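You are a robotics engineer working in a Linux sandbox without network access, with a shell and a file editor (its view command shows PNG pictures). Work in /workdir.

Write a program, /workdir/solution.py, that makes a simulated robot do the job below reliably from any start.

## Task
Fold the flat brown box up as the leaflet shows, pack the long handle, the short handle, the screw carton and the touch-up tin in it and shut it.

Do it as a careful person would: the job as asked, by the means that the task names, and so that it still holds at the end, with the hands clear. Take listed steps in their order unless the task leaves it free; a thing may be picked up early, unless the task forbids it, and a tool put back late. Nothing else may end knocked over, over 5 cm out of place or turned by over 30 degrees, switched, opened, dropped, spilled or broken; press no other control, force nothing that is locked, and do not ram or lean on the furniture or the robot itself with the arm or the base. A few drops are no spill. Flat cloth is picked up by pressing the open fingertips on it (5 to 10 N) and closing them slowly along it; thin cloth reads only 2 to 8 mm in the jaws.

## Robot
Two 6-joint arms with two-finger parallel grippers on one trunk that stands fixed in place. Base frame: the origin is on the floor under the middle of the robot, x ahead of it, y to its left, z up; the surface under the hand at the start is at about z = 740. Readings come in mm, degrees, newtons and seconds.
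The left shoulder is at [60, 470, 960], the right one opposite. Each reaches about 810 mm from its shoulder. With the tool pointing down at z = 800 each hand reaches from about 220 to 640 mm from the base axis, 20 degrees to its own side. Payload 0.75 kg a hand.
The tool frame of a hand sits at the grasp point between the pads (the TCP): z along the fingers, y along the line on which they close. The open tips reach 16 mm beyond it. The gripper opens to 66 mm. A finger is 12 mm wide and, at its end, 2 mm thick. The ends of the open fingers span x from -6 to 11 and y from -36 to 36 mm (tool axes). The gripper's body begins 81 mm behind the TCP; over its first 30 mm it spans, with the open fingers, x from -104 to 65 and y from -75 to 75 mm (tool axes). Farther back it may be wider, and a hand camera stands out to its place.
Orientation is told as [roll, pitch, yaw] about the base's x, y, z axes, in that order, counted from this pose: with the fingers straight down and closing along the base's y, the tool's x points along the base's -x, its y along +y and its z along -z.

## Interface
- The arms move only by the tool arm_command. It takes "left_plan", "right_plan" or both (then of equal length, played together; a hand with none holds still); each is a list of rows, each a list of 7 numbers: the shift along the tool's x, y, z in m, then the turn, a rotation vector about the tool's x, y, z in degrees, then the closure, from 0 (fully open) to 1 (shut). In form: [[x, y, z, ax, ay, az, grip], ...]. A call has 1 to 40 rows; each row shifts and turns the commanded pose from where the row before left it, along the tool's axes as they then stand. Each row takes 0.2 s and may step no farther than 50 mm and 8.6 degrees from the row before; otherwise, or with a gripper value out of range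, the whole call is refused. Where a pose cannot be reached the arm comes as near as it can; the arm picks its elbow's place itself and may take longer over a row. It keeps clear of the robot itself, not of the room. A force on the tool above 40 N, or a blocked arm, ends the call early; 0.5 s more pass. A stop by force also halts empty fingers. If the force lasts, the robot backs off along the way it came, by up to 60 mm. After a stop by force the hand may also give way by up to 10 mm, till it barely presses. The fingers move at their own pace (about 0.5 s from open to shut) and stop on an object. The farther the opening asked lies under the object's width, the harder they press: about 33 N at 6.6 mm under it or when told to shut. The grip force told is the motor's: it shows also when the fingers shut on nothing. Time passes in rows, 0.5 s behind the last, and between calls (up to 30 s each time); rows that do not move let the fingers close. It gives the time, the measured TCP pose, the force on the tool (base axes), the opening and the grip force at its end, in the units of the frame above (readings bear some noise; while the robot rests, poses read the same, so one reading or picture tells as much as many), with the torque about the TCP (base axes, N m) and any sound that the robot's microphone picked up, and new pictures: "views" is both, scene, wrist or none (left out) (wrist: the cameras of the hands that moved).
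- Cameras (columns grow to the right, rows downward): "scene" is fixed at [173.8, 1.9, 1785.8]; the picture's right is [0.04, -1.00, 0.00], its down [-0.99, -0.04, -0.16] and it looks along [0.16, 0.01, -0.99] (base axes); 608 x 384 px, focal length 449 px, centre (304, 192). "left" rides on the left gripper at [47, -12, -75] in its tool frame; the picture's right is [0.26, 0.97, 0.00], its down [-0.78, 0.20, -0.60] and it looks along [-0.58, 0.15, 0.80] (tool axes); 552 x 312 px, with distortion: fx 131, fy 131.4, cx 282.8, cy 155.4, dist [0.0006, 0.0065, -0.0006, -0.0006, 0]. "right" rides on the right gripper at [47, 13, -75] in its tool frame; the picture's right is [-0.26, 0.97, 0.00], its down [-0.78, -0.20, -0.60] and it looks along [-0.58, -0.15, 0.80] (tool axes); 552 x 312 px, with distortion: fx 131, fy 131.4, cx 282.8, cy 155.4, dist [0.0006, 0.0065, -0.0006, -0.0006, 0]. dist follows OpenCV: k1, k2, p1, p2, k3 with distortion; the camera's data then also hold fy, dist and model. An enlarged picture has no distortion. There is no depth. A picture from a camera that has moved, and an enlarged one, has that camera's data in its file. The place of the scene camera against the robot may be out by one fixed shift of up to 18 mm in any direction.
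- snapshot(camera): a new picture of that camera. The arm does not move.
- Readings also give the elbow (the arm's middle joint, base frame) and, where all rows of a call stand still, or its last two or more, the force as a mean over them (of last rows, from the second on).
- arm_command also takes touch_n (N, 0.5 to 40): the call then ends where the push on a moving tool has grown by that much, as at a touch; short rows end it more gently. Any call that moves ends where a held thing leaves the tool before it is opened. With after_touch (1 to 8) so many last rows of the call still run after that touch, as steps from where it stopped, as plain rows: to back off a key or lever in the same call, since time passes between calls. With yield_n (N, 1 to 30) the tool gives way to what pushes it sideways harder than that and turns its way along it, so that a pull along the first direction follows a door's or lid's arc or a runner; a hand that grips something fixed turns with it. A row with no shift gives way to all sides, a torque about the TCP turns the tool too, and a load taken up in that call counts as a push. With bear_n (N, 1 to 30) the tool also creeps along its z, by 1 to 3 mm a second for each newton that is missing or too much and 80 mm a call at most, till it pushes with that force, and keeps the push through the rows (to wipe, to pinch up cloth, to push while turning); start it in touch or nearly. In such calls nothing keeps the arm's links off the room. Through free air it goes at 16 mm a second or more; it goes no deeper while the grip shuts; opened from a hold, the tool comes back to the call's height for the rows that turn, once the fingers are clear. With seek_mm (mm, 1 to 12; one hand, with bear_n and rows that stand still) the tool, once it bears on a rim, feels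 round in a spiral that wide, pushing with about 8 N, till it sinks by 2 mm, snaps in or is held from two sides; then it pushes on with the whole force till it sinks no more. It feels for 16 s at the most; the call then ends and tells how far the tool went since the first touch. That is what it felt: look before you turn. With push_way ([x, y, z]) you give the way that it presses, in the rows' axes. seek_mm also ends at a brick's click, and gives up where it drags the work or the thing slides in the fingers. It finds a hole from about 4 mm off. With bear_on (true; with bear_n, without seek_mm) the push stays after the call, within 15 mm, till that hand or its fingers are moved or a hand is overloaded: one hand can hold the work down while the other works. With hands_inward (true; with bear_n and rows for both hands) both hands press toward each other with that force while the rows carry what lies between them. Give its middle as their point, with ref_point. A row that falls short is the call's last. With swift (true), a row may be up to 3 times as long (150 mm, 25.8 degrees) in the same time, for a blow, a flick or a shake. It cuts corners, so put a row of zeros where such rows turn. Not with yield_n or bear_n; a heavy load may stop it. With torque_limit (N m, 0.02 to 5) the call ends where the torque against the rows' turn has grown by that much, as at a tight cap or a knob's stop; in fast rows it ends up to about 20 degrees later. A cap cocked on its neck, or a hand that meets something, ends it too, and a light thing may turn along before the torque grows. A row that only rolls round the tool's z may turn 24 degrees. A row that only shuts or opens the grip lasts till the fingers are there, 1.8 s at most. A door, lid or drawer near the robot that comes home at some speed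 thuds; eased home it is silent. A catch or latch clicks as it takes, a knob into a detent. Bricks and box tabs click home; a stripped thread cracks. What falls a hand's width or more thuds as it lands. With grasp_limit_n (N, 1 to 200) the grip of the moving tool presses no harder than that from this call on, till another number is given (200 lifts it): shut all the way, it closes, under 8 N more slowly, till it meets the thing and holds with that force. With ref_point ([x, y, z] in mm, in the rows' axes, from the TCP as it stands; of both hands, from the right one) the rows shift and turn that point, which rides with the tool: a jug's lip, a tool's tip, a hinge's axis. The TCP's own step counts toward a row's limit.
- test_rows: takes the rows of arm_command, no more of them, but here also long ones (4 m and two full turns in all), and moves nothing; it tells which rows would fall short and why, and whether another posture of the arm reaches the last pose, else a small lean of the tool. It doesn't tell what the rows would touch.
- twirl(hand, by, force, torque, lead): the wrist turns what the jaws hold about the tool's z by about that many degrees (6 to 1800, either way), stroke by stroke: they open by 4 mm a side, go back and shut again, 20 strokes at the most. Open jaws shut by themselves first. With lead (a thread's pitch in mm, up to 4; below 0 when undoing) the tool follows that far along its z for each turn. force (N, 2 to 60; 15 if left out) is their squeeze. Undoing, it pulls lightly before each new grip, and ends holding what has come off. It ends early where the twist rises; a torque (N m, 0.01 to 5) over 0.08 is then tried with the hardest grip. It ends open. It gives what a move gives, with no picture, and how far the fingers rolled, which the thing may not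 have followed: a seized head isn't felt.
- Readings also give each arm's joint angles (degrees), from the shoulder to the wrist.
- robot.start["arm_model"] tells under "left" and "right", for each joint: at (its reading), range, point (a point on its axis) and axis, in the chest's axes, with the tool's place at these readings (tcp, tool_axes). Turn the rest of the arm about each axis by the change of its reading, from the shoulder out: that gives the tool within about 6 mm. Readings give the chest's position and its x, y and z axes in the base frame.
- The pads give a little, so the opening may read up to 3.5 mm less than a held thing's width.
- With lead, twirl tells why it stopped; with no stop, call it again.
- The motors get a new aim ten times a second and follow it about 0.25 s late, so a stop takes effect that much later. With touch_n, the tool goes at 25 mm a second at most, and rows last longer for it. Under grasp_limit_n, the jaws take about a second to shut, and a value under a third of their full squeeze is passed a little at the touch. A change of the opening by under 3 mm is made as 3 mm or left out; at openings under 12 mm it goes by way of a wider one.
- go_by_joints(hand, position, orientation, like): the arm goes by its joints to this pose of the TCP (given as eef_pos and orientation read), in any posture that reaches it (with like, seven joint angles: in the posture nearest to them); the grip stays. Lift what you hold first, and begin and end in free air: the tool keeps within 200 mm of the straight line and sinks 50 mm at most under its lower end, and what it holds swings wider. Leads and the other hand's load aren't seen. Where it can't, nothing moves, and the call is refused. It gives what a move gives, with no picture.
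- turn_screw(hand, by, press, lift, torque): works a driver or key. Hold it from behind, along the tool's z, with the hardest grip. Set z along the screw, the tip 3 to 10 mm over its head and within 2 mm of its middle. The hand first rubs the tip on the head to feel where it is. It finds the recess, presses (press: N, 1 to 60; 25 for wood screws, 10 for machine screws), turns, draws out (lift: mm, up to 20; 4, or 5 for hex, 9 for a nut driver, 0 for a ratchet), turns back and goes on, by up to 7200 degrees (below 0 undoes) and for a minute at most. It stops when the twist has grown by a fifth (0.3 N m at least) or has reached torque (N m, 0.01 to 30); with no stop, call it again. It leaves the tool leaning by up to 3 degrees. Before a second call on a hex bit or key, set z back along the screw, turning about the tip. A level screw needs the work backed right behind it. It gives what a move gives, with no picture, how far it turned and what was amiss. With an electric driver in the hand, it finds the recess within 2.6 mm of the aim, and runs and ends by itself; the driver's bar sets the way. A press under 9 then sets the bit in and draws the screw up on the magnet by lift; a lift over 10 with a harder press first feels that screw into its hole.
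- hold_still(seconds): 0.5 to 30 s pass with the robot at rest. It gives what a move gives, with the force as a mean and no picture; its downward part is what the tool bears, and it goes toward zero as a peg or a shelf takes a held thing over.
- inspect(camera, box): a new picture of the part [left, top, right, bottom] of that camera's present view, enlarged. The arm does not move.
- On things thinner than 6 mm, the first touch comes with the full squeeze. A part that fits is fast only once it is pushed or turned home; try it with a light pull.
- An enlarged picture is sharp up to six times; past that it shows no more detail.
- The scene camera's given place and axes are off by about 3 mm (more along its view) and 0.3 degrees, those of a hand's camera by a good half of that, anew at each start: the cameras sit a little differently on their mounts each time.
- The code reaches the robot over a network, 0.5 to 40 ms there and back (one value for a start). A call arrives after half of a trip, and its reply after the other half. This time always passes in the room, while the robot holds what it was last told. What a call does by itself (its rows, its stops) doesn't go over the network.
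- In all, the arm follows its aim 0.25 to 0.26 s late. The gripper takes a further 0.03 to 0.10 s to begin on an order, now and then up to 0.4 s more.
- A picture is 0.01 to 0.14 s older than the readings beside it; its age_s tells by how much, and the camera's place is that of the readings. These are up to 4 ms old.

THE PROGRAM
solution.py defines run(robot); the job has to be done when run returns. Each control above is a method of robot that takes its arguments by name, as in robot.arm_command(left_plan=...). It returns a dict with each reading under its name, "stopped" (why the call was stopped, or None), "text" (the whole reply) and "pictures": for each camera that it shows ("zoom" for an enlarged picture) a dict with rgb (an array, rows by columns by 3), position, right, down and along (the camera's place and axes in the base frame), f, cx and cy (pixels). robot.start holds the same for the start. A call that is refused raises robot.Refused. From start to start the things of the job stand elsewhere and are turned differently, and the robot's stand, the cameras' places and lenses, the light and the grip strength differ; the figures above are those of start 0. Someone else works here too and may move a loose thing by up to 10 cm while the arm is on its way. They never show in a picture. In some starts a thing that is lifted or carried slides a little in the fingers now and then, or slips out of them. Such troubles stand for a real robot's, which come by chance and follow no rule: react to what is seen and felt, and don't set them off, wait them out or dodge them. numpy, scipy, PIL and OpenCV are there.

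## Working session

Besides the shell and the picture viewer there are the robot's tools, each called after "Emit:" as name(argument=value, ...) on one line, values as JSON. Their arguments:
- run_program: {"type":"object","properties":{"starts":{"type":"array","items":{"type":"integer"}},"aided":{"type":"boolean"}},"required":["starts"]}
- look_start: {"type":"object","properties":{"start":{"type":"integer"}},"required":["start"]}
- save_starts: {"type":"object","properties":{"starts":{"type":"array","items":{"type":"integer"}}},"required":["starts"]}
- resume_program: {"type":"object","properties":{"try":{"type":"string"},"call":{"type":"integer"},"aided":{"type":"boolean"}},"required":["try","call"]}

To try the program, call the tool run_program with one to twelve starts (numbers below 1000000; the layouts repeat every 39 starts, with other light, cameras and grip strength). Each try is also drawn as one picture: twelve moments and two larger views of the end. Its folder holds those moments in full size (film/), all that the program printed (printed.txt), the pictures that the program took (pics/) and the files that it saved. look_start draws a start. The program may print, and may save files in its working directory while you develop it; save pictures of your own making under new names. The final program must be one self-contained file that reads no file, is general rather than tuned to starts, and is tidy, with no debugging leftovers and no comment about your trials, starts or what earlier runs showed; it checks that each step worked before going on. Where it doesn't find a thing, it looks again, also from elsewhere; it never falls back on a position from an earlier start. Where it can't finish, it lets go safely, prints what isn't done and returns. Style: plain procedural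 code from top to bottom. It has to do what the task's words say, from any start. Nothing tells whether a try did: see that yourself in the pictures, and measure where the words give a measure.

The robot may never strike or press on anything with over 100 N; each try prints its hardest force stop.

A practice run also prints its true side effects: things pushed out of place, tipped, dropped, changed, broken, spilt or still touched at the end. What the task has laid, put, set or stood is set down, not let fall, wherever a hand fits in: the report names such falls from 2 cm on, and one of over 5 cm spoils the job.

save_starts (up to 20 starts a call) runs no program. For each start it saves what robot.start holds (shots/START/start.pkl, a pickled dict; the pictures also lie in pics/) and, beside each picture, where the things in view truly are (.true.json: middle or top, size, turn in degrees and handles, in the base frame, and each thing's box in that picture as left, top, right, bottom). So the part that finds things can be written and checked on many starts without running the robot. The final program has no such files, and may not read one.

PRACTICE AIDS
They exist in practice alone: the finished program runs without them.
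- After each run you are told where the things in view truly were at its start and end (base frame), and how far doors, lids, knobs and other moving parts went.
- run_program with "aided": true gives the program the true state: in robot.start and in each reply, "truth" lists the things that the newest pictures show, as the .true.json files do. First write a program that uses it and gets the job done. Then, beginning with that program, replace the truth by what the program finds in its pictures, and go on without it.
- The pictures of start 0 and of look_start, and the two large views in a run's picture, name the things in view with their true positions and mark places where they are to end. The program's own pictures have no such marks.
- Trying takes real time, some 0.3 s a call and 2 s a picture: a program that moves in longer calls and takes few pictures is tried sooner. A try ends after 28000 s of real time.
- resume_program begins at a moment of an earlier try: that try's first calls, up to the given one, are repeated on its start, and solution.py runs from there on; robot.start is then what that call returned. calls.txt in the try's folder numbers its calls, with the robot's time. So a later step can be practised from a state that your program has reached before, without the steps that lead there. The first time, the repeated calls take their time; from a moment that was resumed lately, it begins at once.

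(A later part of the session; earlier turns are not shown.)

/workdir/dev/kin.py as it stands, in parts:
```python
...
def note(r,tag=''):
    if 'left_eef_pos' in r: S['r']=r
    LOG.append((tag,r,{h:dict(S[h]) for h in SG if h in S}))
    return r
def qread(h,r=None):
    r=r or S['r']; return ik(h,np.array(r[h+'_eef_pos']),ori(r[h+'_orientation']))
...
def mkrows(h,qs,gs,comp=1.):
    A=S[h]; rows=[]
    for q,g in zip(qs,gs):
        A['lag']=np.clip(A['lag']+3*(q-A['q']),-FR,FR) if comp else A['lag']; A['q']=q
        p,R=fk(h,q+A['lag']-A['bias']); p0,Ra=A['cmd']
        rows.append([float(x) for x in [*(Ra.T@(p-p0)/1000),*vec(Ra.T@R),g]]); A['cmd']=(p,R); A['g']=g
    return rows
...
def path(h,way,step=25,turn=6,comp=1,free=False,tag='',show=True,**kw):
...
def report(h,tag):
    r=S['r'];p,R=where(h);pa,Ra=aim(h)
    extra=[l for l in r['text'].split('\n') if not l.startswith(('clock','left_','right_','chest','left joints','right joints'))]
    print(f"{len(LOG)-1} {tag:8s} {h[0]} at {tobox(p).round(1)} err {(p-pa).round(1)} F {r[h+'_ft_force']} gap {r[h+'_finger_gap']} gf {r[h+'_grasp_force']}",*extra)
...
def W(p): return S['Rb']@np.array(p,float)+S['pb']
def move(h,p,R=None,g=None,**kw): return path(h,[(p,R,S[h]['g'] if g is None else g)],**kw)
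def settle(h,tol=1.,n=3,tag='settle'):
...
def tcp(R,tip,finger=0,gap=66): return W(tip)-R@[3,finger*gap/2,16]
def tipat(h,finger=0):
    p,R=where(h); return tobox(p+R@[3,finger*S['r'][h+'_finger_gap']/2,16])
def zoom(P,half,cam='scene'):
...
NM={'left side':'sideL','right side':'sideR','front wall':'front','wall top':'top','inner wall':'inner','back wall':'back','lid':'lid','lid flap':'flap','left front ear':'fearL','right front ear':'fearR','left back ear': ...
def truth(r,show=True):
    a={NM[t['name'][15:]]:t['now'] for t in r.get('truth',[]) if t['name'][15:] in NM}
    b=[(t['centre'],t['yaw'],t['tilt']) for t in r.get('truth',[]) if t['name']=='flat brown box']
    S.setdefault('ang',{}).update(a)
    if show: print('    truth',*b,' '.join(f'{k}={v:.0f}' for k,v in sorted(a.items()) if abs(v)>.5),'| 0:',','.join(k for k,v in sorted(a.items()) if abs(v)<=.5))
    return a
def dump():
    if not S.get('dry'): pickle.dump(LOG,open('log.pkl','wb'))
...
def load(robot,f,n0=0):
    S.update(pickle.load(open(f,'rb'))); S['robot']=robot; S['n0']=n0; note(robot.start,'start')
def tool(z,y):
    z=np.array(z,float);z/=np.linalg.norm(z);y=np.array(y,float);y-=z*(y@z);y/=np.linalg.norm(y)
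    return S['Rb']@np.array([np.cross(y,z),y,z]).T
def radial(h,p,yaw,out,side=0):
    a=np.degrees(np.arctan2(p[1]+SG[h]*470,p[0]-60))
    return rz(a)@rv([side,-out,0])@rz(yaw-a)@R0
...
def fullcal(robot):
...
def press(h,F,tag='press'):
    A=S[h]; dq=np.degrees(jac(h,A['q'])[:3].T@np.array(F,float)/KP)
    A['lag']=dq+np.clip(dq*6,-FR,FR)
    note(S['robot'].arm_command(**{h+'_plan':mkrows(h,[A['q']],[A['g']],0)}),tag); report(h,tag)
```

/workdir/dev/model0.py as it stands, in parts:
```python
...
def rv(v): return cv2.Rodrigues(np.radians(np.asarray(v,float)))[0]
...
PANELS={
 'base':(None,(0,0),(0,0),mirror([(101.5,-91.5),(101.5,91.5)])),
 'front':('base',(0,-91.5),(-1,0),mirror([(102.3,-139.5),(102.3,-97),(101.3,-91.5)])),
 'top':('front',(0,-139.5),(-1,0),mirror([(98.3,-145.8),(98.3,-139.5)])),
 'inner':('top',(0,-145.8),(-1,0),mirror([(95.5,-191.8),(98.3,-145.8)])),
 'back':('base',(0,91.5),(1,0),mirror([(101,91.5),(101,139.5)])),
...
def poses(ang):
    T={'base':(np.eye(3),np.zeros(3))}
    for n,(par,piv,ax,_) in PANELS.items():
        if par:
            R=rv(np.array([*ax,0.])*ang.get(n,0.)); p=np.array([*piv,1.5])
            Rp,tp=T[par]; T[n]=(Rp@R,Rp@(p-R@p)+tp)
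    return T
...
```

```bash
cd /workdir; cat dev/model0.py dev/cal1.py dev/tips.py dev/dry.py dev/mont.py; ls runs/010_start3 runs/010_start3/pics; cat runs/010_start3/printed.txt | cut -c1-220
```

```text
import numpy as np, cv2
from scipy.spatial.transform import Rotation as Rot
def rv(v): return cv2.Rodrigues(np.radians(np.asarray(v,float)))[0]
def vec(R): return np.degrees(cv2.Rodrigues(np.ascontiguousarray(R))[0].ravel())
def mirror(half): return half+[(-u,v) for u,v in half[::-1]]
PANELS={
 'base':(None,(0,0),(0,0),mirror([(101.5,-91.5),(101.5,91.5)])),
 'front':('base',(0,-91.5),(-1,0),mirror([(102.3,-139.5),(102.3,-97),(101.3,-91.5)])),
 'top':('front',(0,-139.5),(-1,0),mirror([(98.3,-145.8),(98.3,-139.5)])),
 'inner':('top',(0,-145.8),(-1,0),mirror([(95.5,-191.8),(98.3,-145.8)])),
 'back':('base',(0,91.5),(1,0),mirror([(101,91.5),(101,139.5)])),
 'lid':('back',(0,139.5),(1,0),mirror([(97,139.5),(97,311.7)])),
 'flap':('lid',(0,311.7),(1,0),mirror([(91.3,311.7),(80.3,350.7)]))}
for s,n in ((-1,'L'),(1,'R')):
    def side(P): return [(s*u,v) for u,v in P][::s]
    PANELS['side'+n]=('base',(s*101.5,0),(0,-s),side([(101.5,-88.5),(148.7,-88.5),(148.7,88.5),(101.5,88.5)]))
    PANELS['fear'+n]=('side'+n,(0,-88.5),(-1,0),side([(104,-147.6),(136.7,-147.6),(146.7,-127.5),(146.7,-88.5),(104,-88.5)]))
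    PANELS['bear'+n]=('side'+n,(0,88.5),(1,0),side([(104,88.5),(146.7,88.5),(146.7,123),(136.7,143),(104,143)]))
    PANELS['wing'+n]=('lid',(s*97,0),(0,-s),side([(97,145.5),(104,147),(113,152.5),(121.5,162),(129.5,175),(136.3,189),(136.3,289),(97,304.5)]))
def poses(ang):
    T={'base':(np.eye(3),np.zeros(3))}
    for n,(par,piv,ax,_) in PANELS.items():
        if par:
            R=rv(np.array([*ax,0.])*ang.get(n,0.)); p=np.array([*piv,1.5])
            Rp,tp=T[par]; T[n]=(Rp@R,Rp@(p-R@p)+tp)
    return T
def inside(poly,q,m=0.):
    a=np.array(poly); e=np.roll(a,-1,0)-a; e/=np.linalg.norm(e,axis=1)[:,None]
    d=q[:,None,:2]-a
    return ((e[:,0]*d[...,1]-e[:,1]*d[...,0])>m).all(1)
def samples(step=4):
    out=[]
    for n,(_,_,_,poly) in PANELS.items():
        a=np.array(poly,float)
        for p,q in zip(a,np.roll(a,-1,0)):
            L=np.linalg.norm(q-p); k=max(1,int(L/step)); t=(q-p)/L
            for i in range(k):
                x=p+(q-p)*(i+.5)/k; o=np.array([t[1],-t[0]])
                if n=='inner' and x[1]<-191 and 35<abs(x[0])<76: continue
                hinge=any(inside(P[3],(x+o*4)[None])[0] for m,P in PANELS.items())
                out.append((n,x,t,hinge))
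    return out
def project(pic,c):
    x=c[:,:2]/np.maximum(c[:,2:],1e-3)
    if 'dist' in pic:
        k1,k2,p1,p2,k3=pic['dist']; r2=(x**2).sum(1); g=1+r2*(k1+r2*(k2+r2*k3)); a,b=x.T
        x=np.stack([a*g+2*p1*a*b+p2*(r2+2*a*a),b*g+p1*(r2+2*b*b)+2*p2*a*b],1)
    return x*[pic['f'],pic.get('fy',pic['f'])]+[pic['cx'],pic['cy']]
def campose(pic):
    R=np.array([pic['right'],pic['down'],pic['along']]).T
    U,_,V=np.linalg.svd(R)
    return U@V,np.array(pic['position'],float)
import sys,pickle; sys.path.insert(0,'dev')
from model0 import *
from scipy.ndimage import map_coordinates
from scipy.optimize import least_squares
SM=[s for s in samples() if not s[3]]
X=np.array([[*s[1],3.] for s in SM]); TT=np.array([[*s[2],0] for s in SM]); OO=np.stack([TT[:,1],-TT[:,0],TT[:,2]],1)
def feats(pic):
    im=cv2.GaussianBlur(pic['rgb'].astype(np.float32),(0,0),0.7); s=im.sum(2)
    return (im[...,0]-im[...,2])/(s+15),s
SL=[]
for s in (-1,1):
    for u in np.arange(40,72,3): SL.append(([s*u,-84.75,2.2],[1,0,0]))
    for v in np.arange(96,136,4): SL.append(([s*102.5,v,2.5],[0,1,0]))
XS=np.array([a for a,b in SL]);TS=np.array([b for a,b in SL],float)
def fit(pic,R,p,rngs=(24,16,10,6,4,3,3)):
    ch,lum=feats(pic); H,W=ch.shape
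    for rg in rngs:
        P=X.copy(); P[((p-X)*OO).sum(1)>0,2]=0.5
        c=(P-p)@R; q=project(pic,c); q2=project(pic,(P+TT-p)@R); t=q2-q; sc=np.linalg.norm(t,axis=1); t/=sc[:,None]+1e-9
        n=np.stack([t[:,1],-t[:,0]],1); n*=np.sign(((project(pic,(P+OO-p)@R)-q)*n).sum(1))[:,None]
        ok=(c[:,2]>20)&(q>3).all(1)&(q<[W-3,H-3]).all(1)
        P,q,n,sc=P[ok],q[ok],n[ok],sc[ok]
        d=np.arange(-rg-3,rg+3.01,.5); pts=q[:,None]+d[:,None]*n[:,None]-.5
        C=map_coordinates(ch,[pts[...,1],pts[...,0]],order=1,mode='nearest'); Lm=map_coordinates(lum,[pts[...,1],pts[...,0]],order=1,mode='nearest')
        g=C[:,4:-8]-C[:,8:-4]; a=C[:,:-12]; b=C[:,12:]
        g=g*(a>0.12)*(b<0.03)*(Lm[:,12:]>90)
        k=g.argmax(1); i=np.arange(len(k)); good=(g[i,k]>0.05)&(k>0)&(k<g.shape[1]-1)
        kk=np.clip(k,1,g.shape[1]-2); den=g[i,kk-1]-2*g[i,kk]+g[i,kk+1]
        off=d[6:-6][kk]+.25*(g[i,kk-1]-g[i,kk+1])/np.where(abs(den)>1e-6,den,1)
        P,tg,n,sc=P[good],(q+off[:,None]*n)[good],n[good],sc[good]
        if rg<=6:
            c=(XS-p)@R; q=project(pic,c); t=project(pic,(XS+TS-p)@R)-q; s2=np.linalg.norm(t,axis=1); t/=s2[:,None]+1e-9; m=np.stack([t[:,1],-t[:,0]],1)
            ok=(c[:,2]>20)&(q>6).all(1)&(q<[W-6,H-6]).all(1)
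            d=np.arange(-8,8.01,.5); pts=q[:,None]+d[:,None]*m[:,None]-.5
            Lm=map_coordinates(lum,[pts[...,1],pts[...,0]],order=1,mode='nearest');C=map_coordinates(ch,[pts[...,1],pts[...,0]],order=1,mode='nearest')
            bg=np.minimum(Lm[:,0],Lm[:,-1]); w=np.clip(bg[:,None]*.85-Lm,0,None)
            ok&=(C[:,0]>.12)&(C[:,-1]>.12)&(w.max(1)>.15*bg)
            off=(w*d).sum(1)/(w.sum(1)+1e-6)
            P=np.vstack([P,XS[ok]]);tg=np.vstack([tg,(q+off[:,None]*m)[ok]]);n=np.vstack([n,m[ok]]);sc=np.r_[sc,s2[ok]]
        if len(P)<15: return None
        def res(x): return np.r_[((project(pic,(P-p-x[:3])@(rv(x[3:])@R))-tg)*n).sum(1),x[:3]/20,x[3:]/5]
        o=least_squares(res,np.zeros(6),loss='cauchy',f_scale=max(.5,rg/6),max_nfev=15)
        p=p+o.x[:3];R=rv(o.x[3:])@R
    cov=np.linalg.inv(o.jac.T@o.jac)
    r=res(o.x)[:-6]
    return R,p,(abs(r)<1).sum(),np.median(abs(r)),np.sqrt(np.diag(cov)),tg
def boxtruth(L):
    parts={}
    for tag,r,_ in L:
        for t in r.get('truth',[]) or []: parts.setdefault(t['name'],t)
    M={'left side':'sideL','right side':'sideR','front wall':'front','wall top':'top','inner wall':'inner','back wall':'back','lid':'lid','lid flap':'flap'}
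    A=[];B=[]
    for k,n in M.items():
        t=parts.get('flat brown box '+k)
        if t: A.append(PANELS[n][1]);B.append(t['pivot'][:2])
    A=np.array(A,float);B=np.array(B);a=A-A.mean(0);b=B-B.mean(0)
    yaw=np.degrees(np.arctan2((a[:,0]*b[:,1]-a[:,1]*b[:,0]).sum(),(a*b).sum())); R=rv([0,0,yaw])
    return R,np.r_[B.mean(0)-R[:2,:2]@A.mean(0),740.]
if __name__=='__main__':
    L=pickle.load(open(sys.argv[1]+'/log.pkl','rb'))
    Rb,pb=boxtruth(L); print(vec(Rb),pb); out=[];ims=[]
    for i,(tag,r,_) in enumerate(L):
        if tag not in('cal',): continue
        for h in ('left','right'):
            pic=r['pictures'].get(h)
            if pic is None: continue
            Rc,pc=campose(pic)
            f=fit(pic,Rb.T@Rc,Rb.T@(pc-pb))
            if f is None: print(i,'fail'); continue
            R,p=Rb@f[0],Rb@f[1]+pb
            tcp=np.array(r[h+'_eef_pos']); E=R@Rc.T
            dt=p+E@(tcp-pc)-tcp
            print(i,h[0],'dtcp',dt.round(1),'rot',vec(E).round(1),'tool',vec(Rc.T@R).round(1),f[2],round(f[3],2),f[4][:3].max().round(1))
            out.append(dict(i=i,h=h,E=E,dt=dt,n=f[2],med=f[3],sd=f[4],r={k:v for k,v in r.items() if k not in('pictures','truth')},Rc=Rc,pc=pc))
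            im=pic['rgb'].copy()
            for q in project(pic,(X-f[1])@f[0])[((X-f[1])@f[0])[:,2]>20]: 
                if abs(q).max()<2000: cv2.circle(im,(int(q[0]),int(q[1])),1,(0,255,0),-1)
            ims.append(im)
    pickle.dump((out,L[0][1]['arm_model']),open(sys.argv[1]+'/cal.pkl','wb'))
    cv2.imwrite('/tmp/a.png',np.vstack([np.hstack(ims[k*18:k*18+18:6]) for k in range(3)])[...,::-1])
import sys; sys.path.insert(0,'/workdir/dev')
from kin import *
from scipy.ndimage import map_coordinates
SH=np.array([7.7,-2.0,.205,.141,.431,3.16])
def tipedges(gap,sh=SH,n=14,far=30):
    xa,xb,ka,kb,m,th=sh; P=[];T=[]
    for s in(-1,1):
        y=s*gap/2
        for a,d,ts in (([xb,y,16],[xa-xb,0,0],np.linspace(.15,.85,8)),([xb,y,16],[-kb,0,-1],np.linspace(3,far,n)),([xa,y+s*th,16],[ka,s*m,-1],np.linspace(3,far,n))):
            for t in ts: P.append(np.array(a)+t*np.array(d));T.append(np.array(d)/np.linalg.norm(d))
    return np.array(P),np.array(T)
def findtips(pic,Rc,pc,gap,sh,rg):
    P,T=tipedges(gap,sh); lum=np.log(cv2.GaussianBlur(pic['rgb'].astype(np.float32).max(2),(0,0),1.)+12)
    q=project(pic,(P-pc)@Rc); t=project(pic,(P+T-pc)@Rc)-q; t/=np.linalg.norm(t,axis=1)[:,None]; n=np.stack([t[:,1],-t[:,0]],1)
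    mid=np.array([[3,np.sign(p[1])*(gap/2+3),min(p[2],8)-3] for p in P]); n*=np.sign(((q-project(pic,(mid-pc)@Rc))*n).sum(1))[:,None]
    d=np.arange(-rg-2,rg+2.01,.5); pts=q[:,None]+d[:,None]*n[:,None]-.5
    Lm=np.exp(map_coordinates(lum,[pts[...,1],pts[...,0]],order=1,mode='nearest')); g=Lm[:,4:]-Lm[:,:-4]
    k=g.argmax(1);i=np.arange(len(k));kk=np.clip(k,1,g.shape[1]-2);den=g[i,kk-1]-2*g[i,kk]+g[i,kk+1]
    off=d[2:-2][kk]+.25*(g[i,kk-1]-g[i,kk+1])/np.where(abs(den)>1e-6,den,1)
    H,Wd=lum.shape
    return q+off[:,None]*n,n,(g[i,k]>10)&(k==kk)&(q>4).all(1)&(q<[Wd-4,H-4]).all(1)
def camtool(h,r,pic):
    Rc,pc=campose(pic); p,R=fk(h,qread(h,r)); return R.T@Rc,R.T@(pc-p)
def fitmount(h,r,pic,rgs=(20,10,5,3)):
    Rc,pc=camtool(h,r,pic); gap=r[h+'_finger_gap']; m=np.zeros(3)
    for rg in rgs:
        tg,n,ok=findtips(pic,Rc,pc+m,gap,SH,rg); P=tipedges(gap)[0]
        s=least_squares(lambda m:np.r_[((project(pic,(P-pc-m)@Rc)-tg)*n).sum(1)[ok],m/10],m,loss='cauchy',f_scale=rg/5); m=s.x
    return m,np.median(abs(s.fun)),ok.sum()
if __name__=='__main__':
    L=pickle.load(open('runs/007_start3/log.pkl','rb'))
    Z=[(L[i-1][1],L[i][1]['pictures']['zoom']) for i in range(len(L)) if L[i][0]=='zoom'][:3]
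    x=np.r_[1.6,3.2,SH]
    for rg in(15,8,4,3):
        O=[(pic,*camtool('left',r,pic),r['left_finger_gap']) for r,pic in Z]
        F=[findtips(pic,Rc,pc+[-2.3,*x[:2]],gap,x[2:],rg) for pic,Rc,pc,gap in O]
        def res(x): return np.concatenate([((project(pic,(tipedges(gap,x[2:])[0]-pc-[-2.3,*x[:2]])@Rc)-tg)*n).sum(1)[ok] for (pic,Rc,pc,gap),(tg,n,ok) in zip(O,F)])
        s=least_squares(res,x,loss='cauchy',f_scale=rg/5);x=s.x;print(x.round(3),np.median(abs(s.fun)),len(s.fun))
    SH[:]=x[2:]
    for h in SG:
        A=[]
        for i in range(40):
            r=pickle.load(open(f'shots/{i}/start.pkl','rb')); m,e,n=fitmount(h,r,r['pictures'][h],(6,3,2,2)); A.append([*m,e,n,*(camtool(h,r,r['pictures'][h])[1]+m)])
        A=np.array(A); A=A[(A[:,3]<.2)&(A[:,4]>45)]; print(h,len(A),A.mean(0).round(2),A.std(0).round(2))
import sys,pickle,json,runpy,types; sys.path.insert(0,'/workdir/dev')
import kin; from kin import *
st=pickle.load(open(f'/workdir/shots/{sys.argv[1]}/start.pkl','rb'))
st['truth']=sum([json.load(open(f'/workdir/shots/{sys.argv[1]}/pics/000_{c}.true.json'))['things'] for c in('scene','left','right')],[])
S['dry']=True
def reply(**kw):
    r=dict(st)
    for h in SG:
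        if h in S:
            p,R=fk(h,S[h]['q']); r[h+'_eef_pos']=list(p); r[h+'_orientation']=list(rpy(R))
    r['text']=''; r['pictures']=dict(st['pictures'],zoom=st['pictures']['scene'])
    for k in('left_plan','right_plan'):
        for row in kw.get(k,[]): assert np.linalg.norm(row[:3])<.05 and np.linalg.norm(row[3:6])<8.6,row
    return r
rob=types.SimpleNamespace(start=st,arm_command=reply,inspect=reply,snapshot=reply,hold_still=reply,go_by_joints=reply)
kin.report=lambda h,tag: print(tag,h[0],tobox(aim(h)[0]).round(0),S[h]['q'].round(0)) if len(sys.argv)>2 else None
kin.truth=lambda *a,**k:{}
runpy.run_path('/workdir/solution.py')['run'](rob); print('dry ok')
import sys
from PIL import Image, ImageDraw
def mont(files,out,cols=3,scale=1.0):
    ims=[Image.open(f).convert('RGB') for f in files]
    w=int(max(i.width for i in ims)*scale);h=int(max(i.height for i in ims)*scale)
    M=Image.new('RGB',(w*cols,h*((len(ims)+cols-1)//cols)))
    for k,i in enumerate(ims):
        i=i.resize((int(i.width*scale),int(i.height*scale)),Image.LANCZOS)
        ImageDraw.Draw(i).text((3,3),files[k].split('/')[-1][:-4],fill=(255,255,0))
        M.paste(i,(w*(k%cols),h*(k//cols)))
    M.save(out)
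if __name__=='__main__':
    mont(sys.argv[4:],sys.argv[1],int(sys.argv[2]),float(sys.argv[3]))
runs/010_start3:
calls.txt
film
film.png
log.pkl
pics
printed.txt
solution.py

runs/010_start3/pics:
075_right.json
075_right.png
076_right.json
076_right.png
078_right.json
078_right.png
079_right.json
079_right.png
080_right.json
080_right.png
081_right.json
081_right.png
082_right.json
082_right.png
083_right.json
083_right.png
085_right.json
085_right.png
086_zoom.json
086_zoom.png
087_right.json
087_right.png
088_right.json
088_right.png
089_right.json
089_right.png
090_right.json
090_right.png
093_zoom.json
093_zoom.png
1          l at [19.2 71.4 76.2] err [ 0.1  0.5 -0. ] F [-5.8, 5.9, 1.9] gap 0.0 gf 23.6
20          l at [18.5 71.6 27.1] err [-0.6  0.8 -1.1] F [0.9, -1.7, 2.1] gap 0.0 gf 24.0
23 settle2  l at [18.1 72.8 25.1] err [-0.9  2.  -3.1] F [5.5, -7.6, -4.0] gap 0.0 gf 23.5
24          l at [18.4 71.5 21.8] err [-0.7  0.7  0.6] F [-1.1, 0.3, 3.2] gap 0.0 gf 23.3
25 press    l at [18.8 71.7 21.9] err [-0.3  0.9  0.7] F [3.1, -2.9, 24.1] gap 0.0 gf 23.2
[19.7 70.9  5.7]
26          r at [-125.6  -50.5   98.6] err [ 0.7 -1.5 -0.9] F [-3.8, -9.3, 0.3] gap 66.0 gf 0.2
27          r at [-125.8  -49.2   29.9] err [ 0.5 -0.3  0.3] F [0.9, 3.7, 3.6] gap 66.0 gf 0.0
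27 settle0  r at [-125.8  -49.2   29.9] err [ 0.5 -0.3  0.3] F [0.9, 3.7, 3.6] gap 66.0 gf 0.0
28 scoop    r at [-125.6  -51.9   20.3] err [-0.4 -2.9 -2.3] F [-2.5, -5.0, 3.1] gap 66.0 gf 0.0
   tip [-55.3 -53.1   0.7]
    truth ([390.0, 8.0, 741.0], -2.0, 0)  | 0: back,bearL,bearR,fearL,front,inner,lid,sideL,sideR,top
29 scoop    r at [-125.1  -50.9   18.6] err [-1.9 -1.9 -0.9] F [-8.0, -10.3, 4.9] gap 66.0 gf 0.1
   tip [-54.8 -52.4  -0.9]
    truth ([389.0, 8.0, 741.0], -2.0, 0)  | 0: back,bearL,bearR,fearL,front,inner,lid,sideL,sideR,top
30 scoop    r at [-125.3  -50.    18.1] err [-6.  -0.8 -1.4] F [-8.2, -12.5, 4.7] gap 66.0 gf 0.1
   tip [-55.1 -51.6  -1.2]
    truth ([389.0, 8.0, 741.0], -2.0, 0)  | 0: back,bearL,bearR,fearL,front,inner,lid,sideL,sideR,top
31 scoop    r at [-125.2  -49.6   17.9] err [-8.9 -0.4 -1.6] F [-12.2, -14.3, 6.3] gap 66.0 gf 0.3
   tip [-55.  -51.5  -1.3]
    truth ([389.0, 8.0, 741.0], -2.0, 0)  | 0: back,bearL,bearR,fearL,front,inner,lid,sideL,sideR,top
32 scoop    r at [-125.2  -49.4   17.9] err [-10.9  -0.1  -1.7] F [-13.4, -15.4, 6.5] gap 66.0 gf 0.3
   tip [-55.1 -51.4  -1.3]
    truth ([389.0, 8.0, 741.0], -2.0, 0)  | 0: back,bearL,bearR,fearL,front,inner,lid,sideL,sideR,top
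33 scoop    r at [-125.2  -49.5   17.8] err [-10.8  -0.2  -5.8] F [-9.7, -6.5, -4.5] gap 66.0 gf 0.5
   tip [-55.1 -51.5  -1.3]
    truth ([389.0, 8.0, 741.0], -2.0, 0)  | 0: back,bearL,bearR,fearL,front,inner,lid,sideL,sideR,top
34 scoop    r at [-114.8  -50.7   22.4] err [-1.5 -1.8 -5.2] F [-1.3, -3.4, -6.0] gap 66.0 gf 0.2
   tip [-44.7 -52.1   3.2]
    truth ([389.0, 8.0, 741.0], -2.0, 0)  | 0: back,bearL,bearR,fearL,front,inner,lid,sideL,sideR,top
35 scoop    r at [-113.   -50.7   29.3] err [-0.7 -1.7 -4.2] F [-0.5, -2.4, -4.9] gap 66.0 gf 0.0
   tip [-42.8 -52.   10. ]
    truth ([389.0, 8.0, 741.0], -2.0, 0)  | 0: back,bearL,bearR,fearL,front,inner,lid,sideL,sideR,top
36 scoop    r at [-109.1  -51.2   36.2] err [-0.8 -2.2 -5.4] F [-2.3, -2.6, -5.1] gap 66.0 gf 0.1
   tip [-38.9 -52.6  16.9]
    truth ([389.0, 8.0, 741.0], -2.0, 0)  | 0: back,bearL,bearR,fearL,front,inner,lid,sideL,sideR,top
37 scoop    r at [-103.6  -50.8   42.6] err [-1.4 -1.8 -4.9] F [-1.6, -1.0, -4.7] gap 66.0 gf 0.1
   tip [-33.5 -52.1  23.3]
    truth ([389.0, 8.0, 741.0], -2.0, 0)  | 0: back,bearL,bearR,fearL,front,inner,lid,sideL,sideR,top
38 scoop    r at [-95.2 -50.9  47. ] err [-0.9 -2.  -4.5] F [-2.8, -3.3, -4.0] gap 66.0 gf 0.1
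   tip [-24.9 -52.2  27.6]
    truth ([389.0, 8.0, 741.0], -2.0, 0)  | 0: back,bearL,bearR,fearL,front,inner,lid,sideL,sideR,top
39 scoop    r at [-84.7 -48.9  53.1] err [-0.3  0.  -0.4] F [-5.0, -9.1, 1.3] gap 66.0 gf 0.0
   tip [-14.4 -50.   33.6]
    truth ([389.0, 8.0, 741.0], -2.0, 0)  | 0: back,bearL,bearR,fearL,front,inner,lid,sideL,sideR,top
40 scoop    r at [-73.8 -49.3  52.3] err [ 0.6 -0.4 -1.2] F [-5.0, -9.9, 1.1] gap 66.0 gf 0.1
   tip [ -3.4 -50.5  32.8]
    truth ([389.0, 8.0, 741.0], -2.0, 0)  | 0: back,bearL,bearR,fearL,front,inner,lid,sideL,sideR,top
41 scoop    r at [-66.7 -50.   52.7] err [-0.4 -1.1 -0.8] F [-6.0, -9.6, 1.6] gap 66.0 gf 0.0
   tip [  3.7 -51.2  33.2]
    truth ([389.0, 8.0, 741.0], -2.0, 0)  | 0: back,bearL,bearR,fearL,front,inner,lid,sideL,sideR,top
    truth ([389.0, 8.0, 741.0], -2.0, 0)  | 0: back,bearL,bearR,fearL,front,inner,lid,sideL,sideR,top
43 back     r at [-78.1 -51.   47.9] err [ 0.2 -2.  -5.7] F [6.6, 10.4, -3.6] gap 66.0 gf 0.1
    truth ([389.0, 8.0, 741.0], -2.0, 0)  | 0: back,bearL,bearR,fearL,front,inner,lid,sideL,sideR,top
44 back     r at [-90.1 -50.6  48.1] err [ 0.2 -1.7 -5.5] F [6.8, 10.1, -3.1] gap 66.0 gf 0.2
    truth ([389.0, 8.0, 741.0], -2.0, 0)  | 0: back,bearL,bearR,fearL,front,inner,lid,sideL,sideR,top
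45 back     r at [-104.9  -50.6   47.8] err [ 0.4 -1.7 -5.7] F [4.7, 10.9, -3.2] gap 66.0 gf 0.1
    truth ([389.0, 8.0, 741.0], -2.0, 0)  | 0: back,bearL,bearR,fearL,front,inner,lid,sideL,sideR,top
46 back     r at [-126.   -50.5   48.2] err [ 0.3 -1.6 -5.3] F [4.3, 9.5, -3.3] gap 66.0 gf 0.0
    truth ([389.0, 8.0, 741.0], -2.0, 0)  | 0: back,bearL,bearR,fearL,front,inner,lid,sideL,sideR,top
    truth ([389.0, 8.0, 741.0], -2.0, 0)  | 0: back,bearL,bearR,fearL,front,inner,lid,sideL,sideR,top
```

View /workdir/start0/pics/000_scene.png

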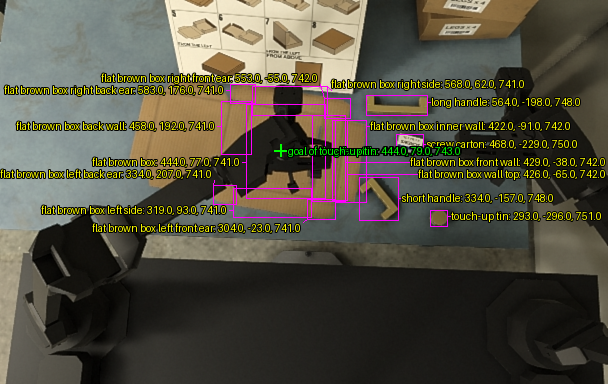

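```bash
cd /workdir; python3 dev/mont.py /tmp/a.png 2 1.3 runs/010_start3/pics/{075,076,078,080}_right.png runs/010_start3/pics/086_zoom.png; cat shots/3/pics/000_scene.true.json | python3 -c "
import json,sys
d=json.load(sys.stdin)
for t in d['things']: print(t)
" | cut -c1-420
```

```text
{'name': 'flat brown box', 'centre': [390.0, 8.0, 741.0], 'size': [203.0, 183.0, 3.0], 'yaw': -2.0, 'tilt': 0, 'foot_top_z': [740.0, 743.0], 'box': [231, 166, 328, 265]}
{'name': 'long handle', 'centre': [390.0, -291.0, 748.0], 'size': [144.0, 40.0, 16.0], 'yaw': 86.0, 'tilt': 0, 'foot_top_z': [740.0, 756.0], 'box': [354, 245, 413, 289]}
{'name': 'flat brown box inside', 'top': [390.0, 10.0, 743.0], 'size': [176.0, 146.0], 'yaw': -2.0}
{'name': 'short handle', 'centre': [464.0, -269.0, 748.0], 'size': [96.0, 40.0, 16.0], 'yaw': -97.0, 'tilt': 0, 'foot_top_z': [740.0, 756.0], 'box': [368, 220, 408, 254]}
{'name': 'screw carton', 'centre': [571.0, -197.0, 750.0], 'size': [56.0, 34.0, 20.0], 'yaw': -23.0, 'tilt': 0, 'foot_top_z': [740.0, 760.0], 'box': [368, 177, 393, 201]}
{'name': 'touch-up tin', 'centre': [543.0, -325.0, 751.0], 'size': [36.0, 36.0, 22.0], 'yaw': 74.0, 'tilt': 0, 'foot_top_z': [740.0, 762.0], 'box': [413, 212, 428, 228]}
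{'name': 'flat brown box left side', 'centre': [264.0, 12.0, 741.0], 'moves': 'turns', 'axis': [0.03, 1.0, 0.0], 'pivot': [288.0, 11.0, 741.0], 'now': 0.0, 'shut_open': [90.0, 0.0], 'box': [219, 231, 288, 281]}
{'name': 'flat brown box left front ear', 'centre': [260.0, -105.0, 741.0], 'handles': [[269.0, -129.0, 741.0]], 'moves': 'turns', 'axis': [-1.0, 0.03, 0.0], 'pivot': [261.0, -76.0, 741.0], 'now': -0.0, 'shut_open': [90.0, 0.0], 'box': [279, 266, 308, 289]}
{'name': 'flat brown box left back ear', 'centre': [268.0, 127.0, 741.0], 'handles': [[278.0, 147.0, 741.0]], 'moves': 'turns', 'axis': [1.0, -0.03, 0.0], 'pivot': [266.0, 100.0, 741.0], 'now': 0.0, 'shut_open': [90.0, 0.0], 'box': [204, 225, 228, 246]}
{'name': 'flat brown box front wall', 'centre': [386.0, -108.0, 741.0], 'moves': 'turns', 'axis': [-1.0, 0.03, 0.0], 'pivot': [387.0, -84.0, 741.0], 'now': -0.0, 'shut_open': [90.0, 0.0], 'box': [290, 198, 345, 275]}
{'name': 'flat brown box wall top', 'centre': [385.0, -135.0, 741.0], 'moves': 'turns', 'axis': [-1.0, 0.03, 0.0], 'pivot': [385.0, -132.0, 741.0], 'now': -0.0, 'shut_open': [90.0, 0.0], 'box': [307, 208, 346, 275]}
{'name': 'flat brown box back wall', 'centre': [393.0, 124.0, 741.0], 'moves': 'turns', 'axis': [1.0, -0.03, 0.0], 'pivot': [393.0, 99.0, 741.0], 'now': -0.0, 'shut_open': [90.0, 0.0], 'box': [218, 158, 268, 226]}
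{'name': 'flat brown box inner wall', 'centre': [384.0, -162.0, 741.0], 'handles': [[384.0, -178.0, 741.0]], 'moves': 'turns', 'axis': [-1.0, 0.03, 0.0], 'pivot': [385.0, -138.0, 741.0], 'now': 0.0, 'shut_open': [90.0, 0.0], 'box': [309, 209, 361, 283]}
{'name': 'flat brown box right side', 'centre': [515.0, 4.0, 741.0], 'moves': 'turns', 'axis': [-0.03, -1.0, 0.0], 'pivot': [491.0, 5.0, 741.0], 'now': 0.0, 'shut_open': [90.0, 0.0], 'box': [270, 152, 336, 197]}
{'name': 'flat brown box left lid wing', 'centre': [281.0, 241.0, 741.0], 'handles': [[268.0, 252.0, 741.0]], 'moves': 'turns', 'axis': [0.03, 1.0, 0.0], 'pivot': [300.0, 237.0, 741.0], 'now': 0.0, 'shut_open': [90.0, 0.0]}
{'name': 'flat brown box right front ear', 'centre': [511.0, -113.0, 741.0], 'handles': [[506.0, -136.0, 741.0]], 'moves': 'turns', 'axis': [-1.0, 0.03, 0.0], 'pivot': [513.0, -84.0, 741.0], 'now': -0.0, 'shut_open': [90.0, 0.0], 'box': [328, 183, 354, 207]}
```

View /tmp/a.png

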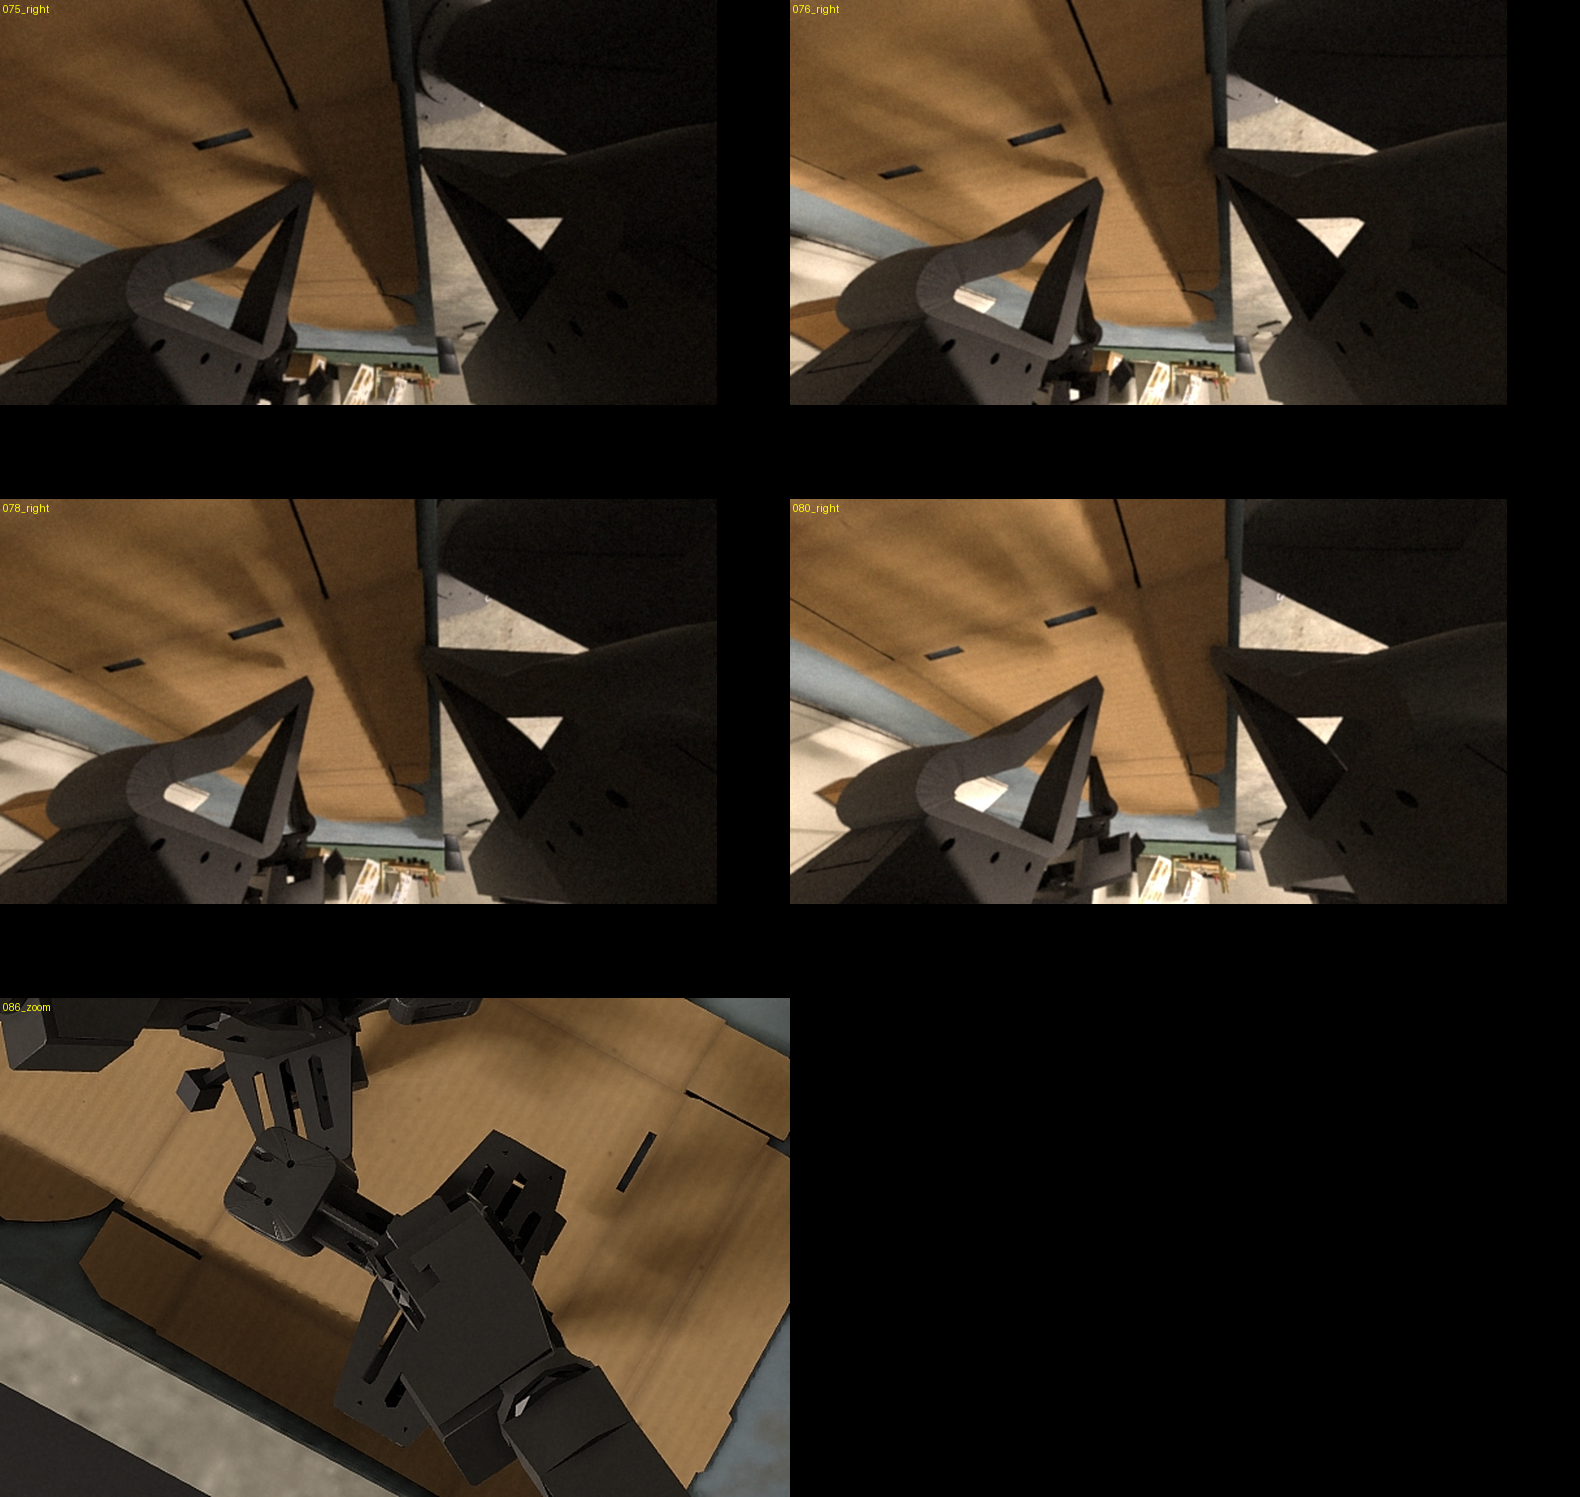

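```bash
cd /workdir
python3 - <<'E'
import pickle,sys
sys.path.insert(0,'dev')
from kin import *
L=pickle.load(open('runs/010_start3/log.pkl','rb'))
for i in range(1,20):
    r=L[i][1]; print(i,L[i][2]['left']['lag'].round(2),(qread('left',r)-L[i][2]['left']['q']).round(3),r['left_ft_force'],r['left_torque'],r['left_joint angles'])
print(L[30][1]['text'])
print(L[30][1].keys())
E
```

```text
1 [ 0.15  0.9  -0.48  0.25 -0.2  -0.25] [-0.115 -0.043  0.091  0.267 -0.043 -0.297] [-5.8, 5.9, 1.9] [0.1, 0.04, -0.01] [47.6, 36.3, 0.0, 85.4, -0.2, 46.4, -5.8]
2 [0. 0. 0. 0. 0. 0.] [-0.078  0.152 -0.164  0.285  0.017 -0.371] [1.0, -0.2, -0.2] [0.04, 0.08, 0.02] [47.7, 36.4, 0.0, 85.2, -0.2, 46.3, -5.8]
3 [0.3 0.  0.  0.  0.  0. ] [ 0.117  0.138 -0.094  0.2   -0.039 -0.023] [2.2, -1.8, 0.4] [0.07, 0.12, 0.0] [47.9, 36.4, 0.0, 85.2, -0.3, 46.3, -5.5]
4 [-0.3 -0.  -0.  -0.  -0.  -0. ] [-0.295  0.091 -0.003  0.094 -0.093 -0.059] [0.4, -1.1, 0.1] [0.03, 0.11, 0.02] [47.5, 36.4, 0.0, 85.2, -0.4, 46.3, -5.6]
5 [0. 0. 0. 0. 0. 0.] [-0.237  0.088  0.005 -0.002 -0.109 -0.132] [-0.9, 1.0, -0.1] [0.03, 0.04, 0.01] [47.6, 36.4, 0.0, 85.2, -0.5, 46.3, -5.6]
6 [0.  0.3 0.  0.  0.  0. ] [-0.025  0.143 -0.061 -0.315 -0.313  0.298] [-2.4, 2.5, -0.1] [-0.13, -0.05, 0.05] [47.8, 36.4, 0.0, 85.3, -0.8, 46.1, -5.2]
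7 [-0.  -0.3 -0.  -0.  -0.  -0. ] [-0.021  0.121 -0.03  -0.341 -0.123  0.314] [2.1, -1.8, -1.3] [-0.05, 0.01, 0.01] [47.8, 36.4, 0.0, 85.3, -0.8, 46.3, -5.2]
8 [0. 0. 0. 0. 0. 0.] [-0.013  0.123 -0.056 -0.343 -0.099  0.323] [1.5, -0.9, 0.4] [0.1, 0.17, 0.01] [47.8, 36.4, 0.0, 85.3, -0.8, 46.2, -5.2]
9 [0.  0.  0.3 0.  0.  0. ] [ 0.024  0.13  -0.078 -0.144  0.234  0.311] [-1.0, 0.5, -0.4] [-0.06, -0.1, -0.05] [47.8, 36.4, 0.0, 85.3, -0.6, 46.6, -5.3]
10 [-0.  -0.  -0.3 -0.  -0.  -0. ] [ 0.009  0.132 -0.133 -0.127  0.187  0.286] [-1.8, 2.4, -0.2] [0.15, 0.09, -0.02] [47.8, 36.4, 0.0, 85.2, -0.6, 46.5, -5.3]
11 [0. 0. 0. 0. 0. 0.] [-0.034  0.075 -0.041 -0.186 -0.156  0.196] [0.7, -0.4, -0.2] [0.0, 0.0, 0.01] [47.8, 36.4, 0.0, 85.2, -0.6, 46.3, -5.3]
12 [0.  0.  0.  0.3 0.  0. ] [-0.046  0.089 -0.054  0.311 -0.119  0.036] [1.4, -0.2, -0.4] [0.01, -0.05, -0.01] [47.8, 36.4, 0.0, 85.2, -0.2, 46.3, -5.4]
13 [-0.  -0.  -0.  -0.3 -0.  -0. ] [-0.037  0.111 -0.063 -0.235 -0.184 -0.065] [1.8, -0.9, 0.8] [0.09, 0.14, 0.02] [47.8, 36.4, 0.0, 85.2, -0.8, 46.2, -5.5]
14 [0. 0. 0. 0. 0. 0.] [-0.042  0.091 -0.099  0.151 -0.098 -0.241] [0.5, 0.3, -0.9] [-0.03, -0.03, -0.02] [47.7, 36.4, 0.0, 85.2, -0.3, 46.2, -5.7]
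15 [0.  0.  0.  0.  0.3 0. ] [-0.065  0.069 -0.014  0.007  0.128 -0.27 ] [-2.0, 2.6, -0.1] [-0.16, -0.07, 0.0] [47.7, 36.4, 0.0, 85.2, -0.5, 46.6, -5.7]
16 [-0.  -0.  -0.  -0.  -0.3 -0. ] [-0.019  0.078 -0.069 -0.102 -0.134 -0.14 ] [0.1, -0.1, 0.3] [0.14, 0.11, -0.01] [47.7, 36.4, 0.0, 85.2, -0.5, 46.3, -5.7]
17 [0. 0. 0. 0. 0. 0.] [-0.042  0.054 -0.053 -0.082 -0.226 -0.174] [-0.7, 1.1, 0.7] [-0.05, 0.02, 0.01] [47.7, 36.4, 0.0, 85.2, -0.6, 46.2, -5.6]
18 [0.  0.  0.  0.  0.  0.3] [-0.032  0.1   -0.047 -0.371 -0.282  0.526] [1.4, -0.7, 0.7] [0.07, 0.08, 0.0] [47.7, 36.4, 0.0, 85.2, -0.8, 46.2, -5.0]
19 [-0.  -0.  -0.  -0.  -0.  -0.3] [-0.028  0.135 -0.108 -0.326 -0.159  0.299] [2.0, -2.6, -0.3] [0.13, 0.1, 0.01] [47.8, 36.4, 0.0, 85.2, -0.8, 46.2, -5.1]
clock: 109.4
left_eef_pos: [411.9, 84.5, 759.0]
left_orientation: [1.4, -11.9, -53.6]
left_ft_force: [2.1, -2.2, 27.7]
left_torque: [-0.07, -0.16, -0.03]
left_finger_gap: 0.0
left_grasp_force: 23.6
left_joint angles: [47.7, 42.3, 0.0, 86.3, -0.4, 39.5, -5.5]
left_elbow: [226.1, 287.9, 1141.9]
right_eef_pos: [263.9, -40.0, 758.3]
right_orientation: [-5.6, -3.5, 89.4]
right_ft_force: [-8.2, -12.5, 4.7]
right_torque: [0.13, 0.03, 0.15]
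right_finger_gap: 66.0
right_grasp_force: 0.1
right_joint angles: [66.2, 38.6, 0.0, 93.4, -5.6, 42.8, -19.1]
right_elbow: [153.8, -256.1, 1157.0]
right joints allow a turn about the tool's z of: [190.0, -150.0]
chest position: [-0.6, -0.1, 960.1]
chest axes: [[1.0, 0.0, 0.0005], [0.0, 1.0, 0.0002], [-0.0005, -0.0002, 1.0]]
dict_keys(['stopped', 'text', 'clock', 'left_eef_pos', 'left_orientation', 'left_ft_force', 'left_torque', 'left_finger_gap', 'left_grasp_force', 'left_joint angles', 'left_elbow', 'right_eef_pos', 'right_orientation', 'right_ft_force', 'right_torque', 'right_finger_gap', 'right_grasp_force', 'right_joint angles', 'right_elbow', "right joints allow a turn about the tool's z of", 'chest position', 'chest axes', 'truth', 'pictures'])
```

```bash
cd /workdir; cat >> dev/kin.py <<'E'
def boxnow(r):
    "dev: box pose from truth pivots"
    ang=truth(r,False); T=poses(S['ang']); A=[];B=[]
    for t in r.get('truth',[]):
        if t['name']=='flat brown box': A.append([0,0]);B.append(t['centre'][:2])
        n=NM.get(t['name'][15:])
        if n:
            piv={'fearL':(-125.35,-88.5),'fearR':(125.35,-88.5),'bearL':(-125.35,88.5),'bearR':(125.35,88.5),'wingL':(-97,225.6),'wingR':(97,225.6)}.get(n,PANELS[n][1])
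            R,p=T[PANELS[n][0]]; A.append((R@[*piv,1.5]+p)[:2]); B.append(t['pivot'][:2])
    if len(A)<4: print('   few truth'); return
    A=np.array(A,float);B=np.array(B);a=A-A.mean(0);b=B-B.mean(0)
    yaw=np.degrees(np.arctan2((a[:,0]*b[:,1]-a[:,1]*b[:,0]).sum(),(a*b).sum())); R=rv([0,0,yaw])
    S['Rb'],S['pb']=R,np.r_[B.mean(0)-R[:2,:2]@A.mean(0),740.]; print('   box',S['pb'].round(1),round(yaw,2),'res',abs(b-a@R[:2,:2].T).max().round(1))
def still(h,n=2,g=None,tag='still',**kw):
    A=S[h]; g=A['g'] if g is None else g
    r=note(S['robot'].arm_command(**{h+'_plan':mkrows(h,[A['q']]*n,[g]*n,0)},**kw),tag); report(h,tag); return r
E
cat > solution.py <<'E'
import sys; sys.path.insert(0,'/workdir/dev')
from kin import *
def run(robot):
    if S.get('dry'): fullcal(robot)
    else: load(robot,'/workdir/runs/009_start3/cal.pkl',23)
    L,Rr='left','right'
    RL=tool([.2,-.2,-1],[0,1,0])
    move(L,tcp(RL,[0,70,60]),RL,g=0,free=True)
    move(L,tcp(RL,[0,70,15]),free=True,step=10)
    move(L,tcp(RL,[0,70,8])); press(L,[0,0,-6]); print(tipat(L,1).round(1),tipat(L,-1).round(1))
    move(L,tcp(RL,[25,70,5]),step=5)
    boxnow(zoom(W([0,0,0]),200))
    RL=radial(L,W([20,70,0]),-50,15)
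    move(L,tcp(RL,[20,70,60]),RL,g=1,free=True)
    move(L,tcp(RL,[20,70,12]),free=True,step=10)
    move(L,tcp(RL,[20,70,5])); press(L,[0,0,-8]); print(tipat(L).round(1))
    boxnow(zoom(W([0,0,0]),200))
    R=tool([np.tan(np.radians(6)),.1,-1],[-1,0,0])
    def T(s,z): return tcp(R,[-101.5-s,-50,z],1)
    move(Rr,T(54,80),R,free=True); move(Rr,T(54,10),free=True,step=10); settle(Rr)
    for s,z in [(53,3),(52,1),(49,1),(46,1),(44,1),(44,4),(43,8),(42,14),(38,22),(32,28),(24,32),(14,34),(4,34),(-4,34)]:
        r=move(Rr,T(s,z),step=3,tag='scoop',views='wrist' if z>1 and s<45 else 'none'); print('   tip',(tipat(Rr,1)+[101.5,0,0]).round(1)); truth(r)
    zoom(W([-60,0,20]),130)
    for s,z in [(8,34),(20,34),(35,34),(56,34)]:
        r=move(Rr,T(s,z),step=4,tag='back',views='wrist'); truth(r)
    note(robot.hold_still(seconds=5)); zoom(W([-60,0,20]),130)
    dump()
E
python3 dev/dry.py 3
```

```text
box [ 0.          0.         -1.83003934] [389.68516552   7.69241402 740.        ]
[  1.2 102.4   1.8] [-1.2 37.6 14.2]Traceback (most recent call last):
  File "/workdir/dev/dry.py", line 18, in <module>
    runpy.run_path('/workdir/solution.py')['run'](rob); print('dry ok')
    ~~~~~~~~~~~~~~~~~~~~~~~~~~~~~~~~~~~~~~~~~~~~~^^^^^
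  File "/workdir/solution.py", line 12, in run
    boxnow(zoom(W([0,0,0]),200))
    ~~~~~~^^^^^^^^^^^^^^^^^^^^^^
  File "/workdir/dev/kin.py", line 171, in boxnow
    ang=truth(r,False); T=poses(S['ang']); A=[];B=[]
                                ~^^^^^^^
KeyError: 'ang'
```

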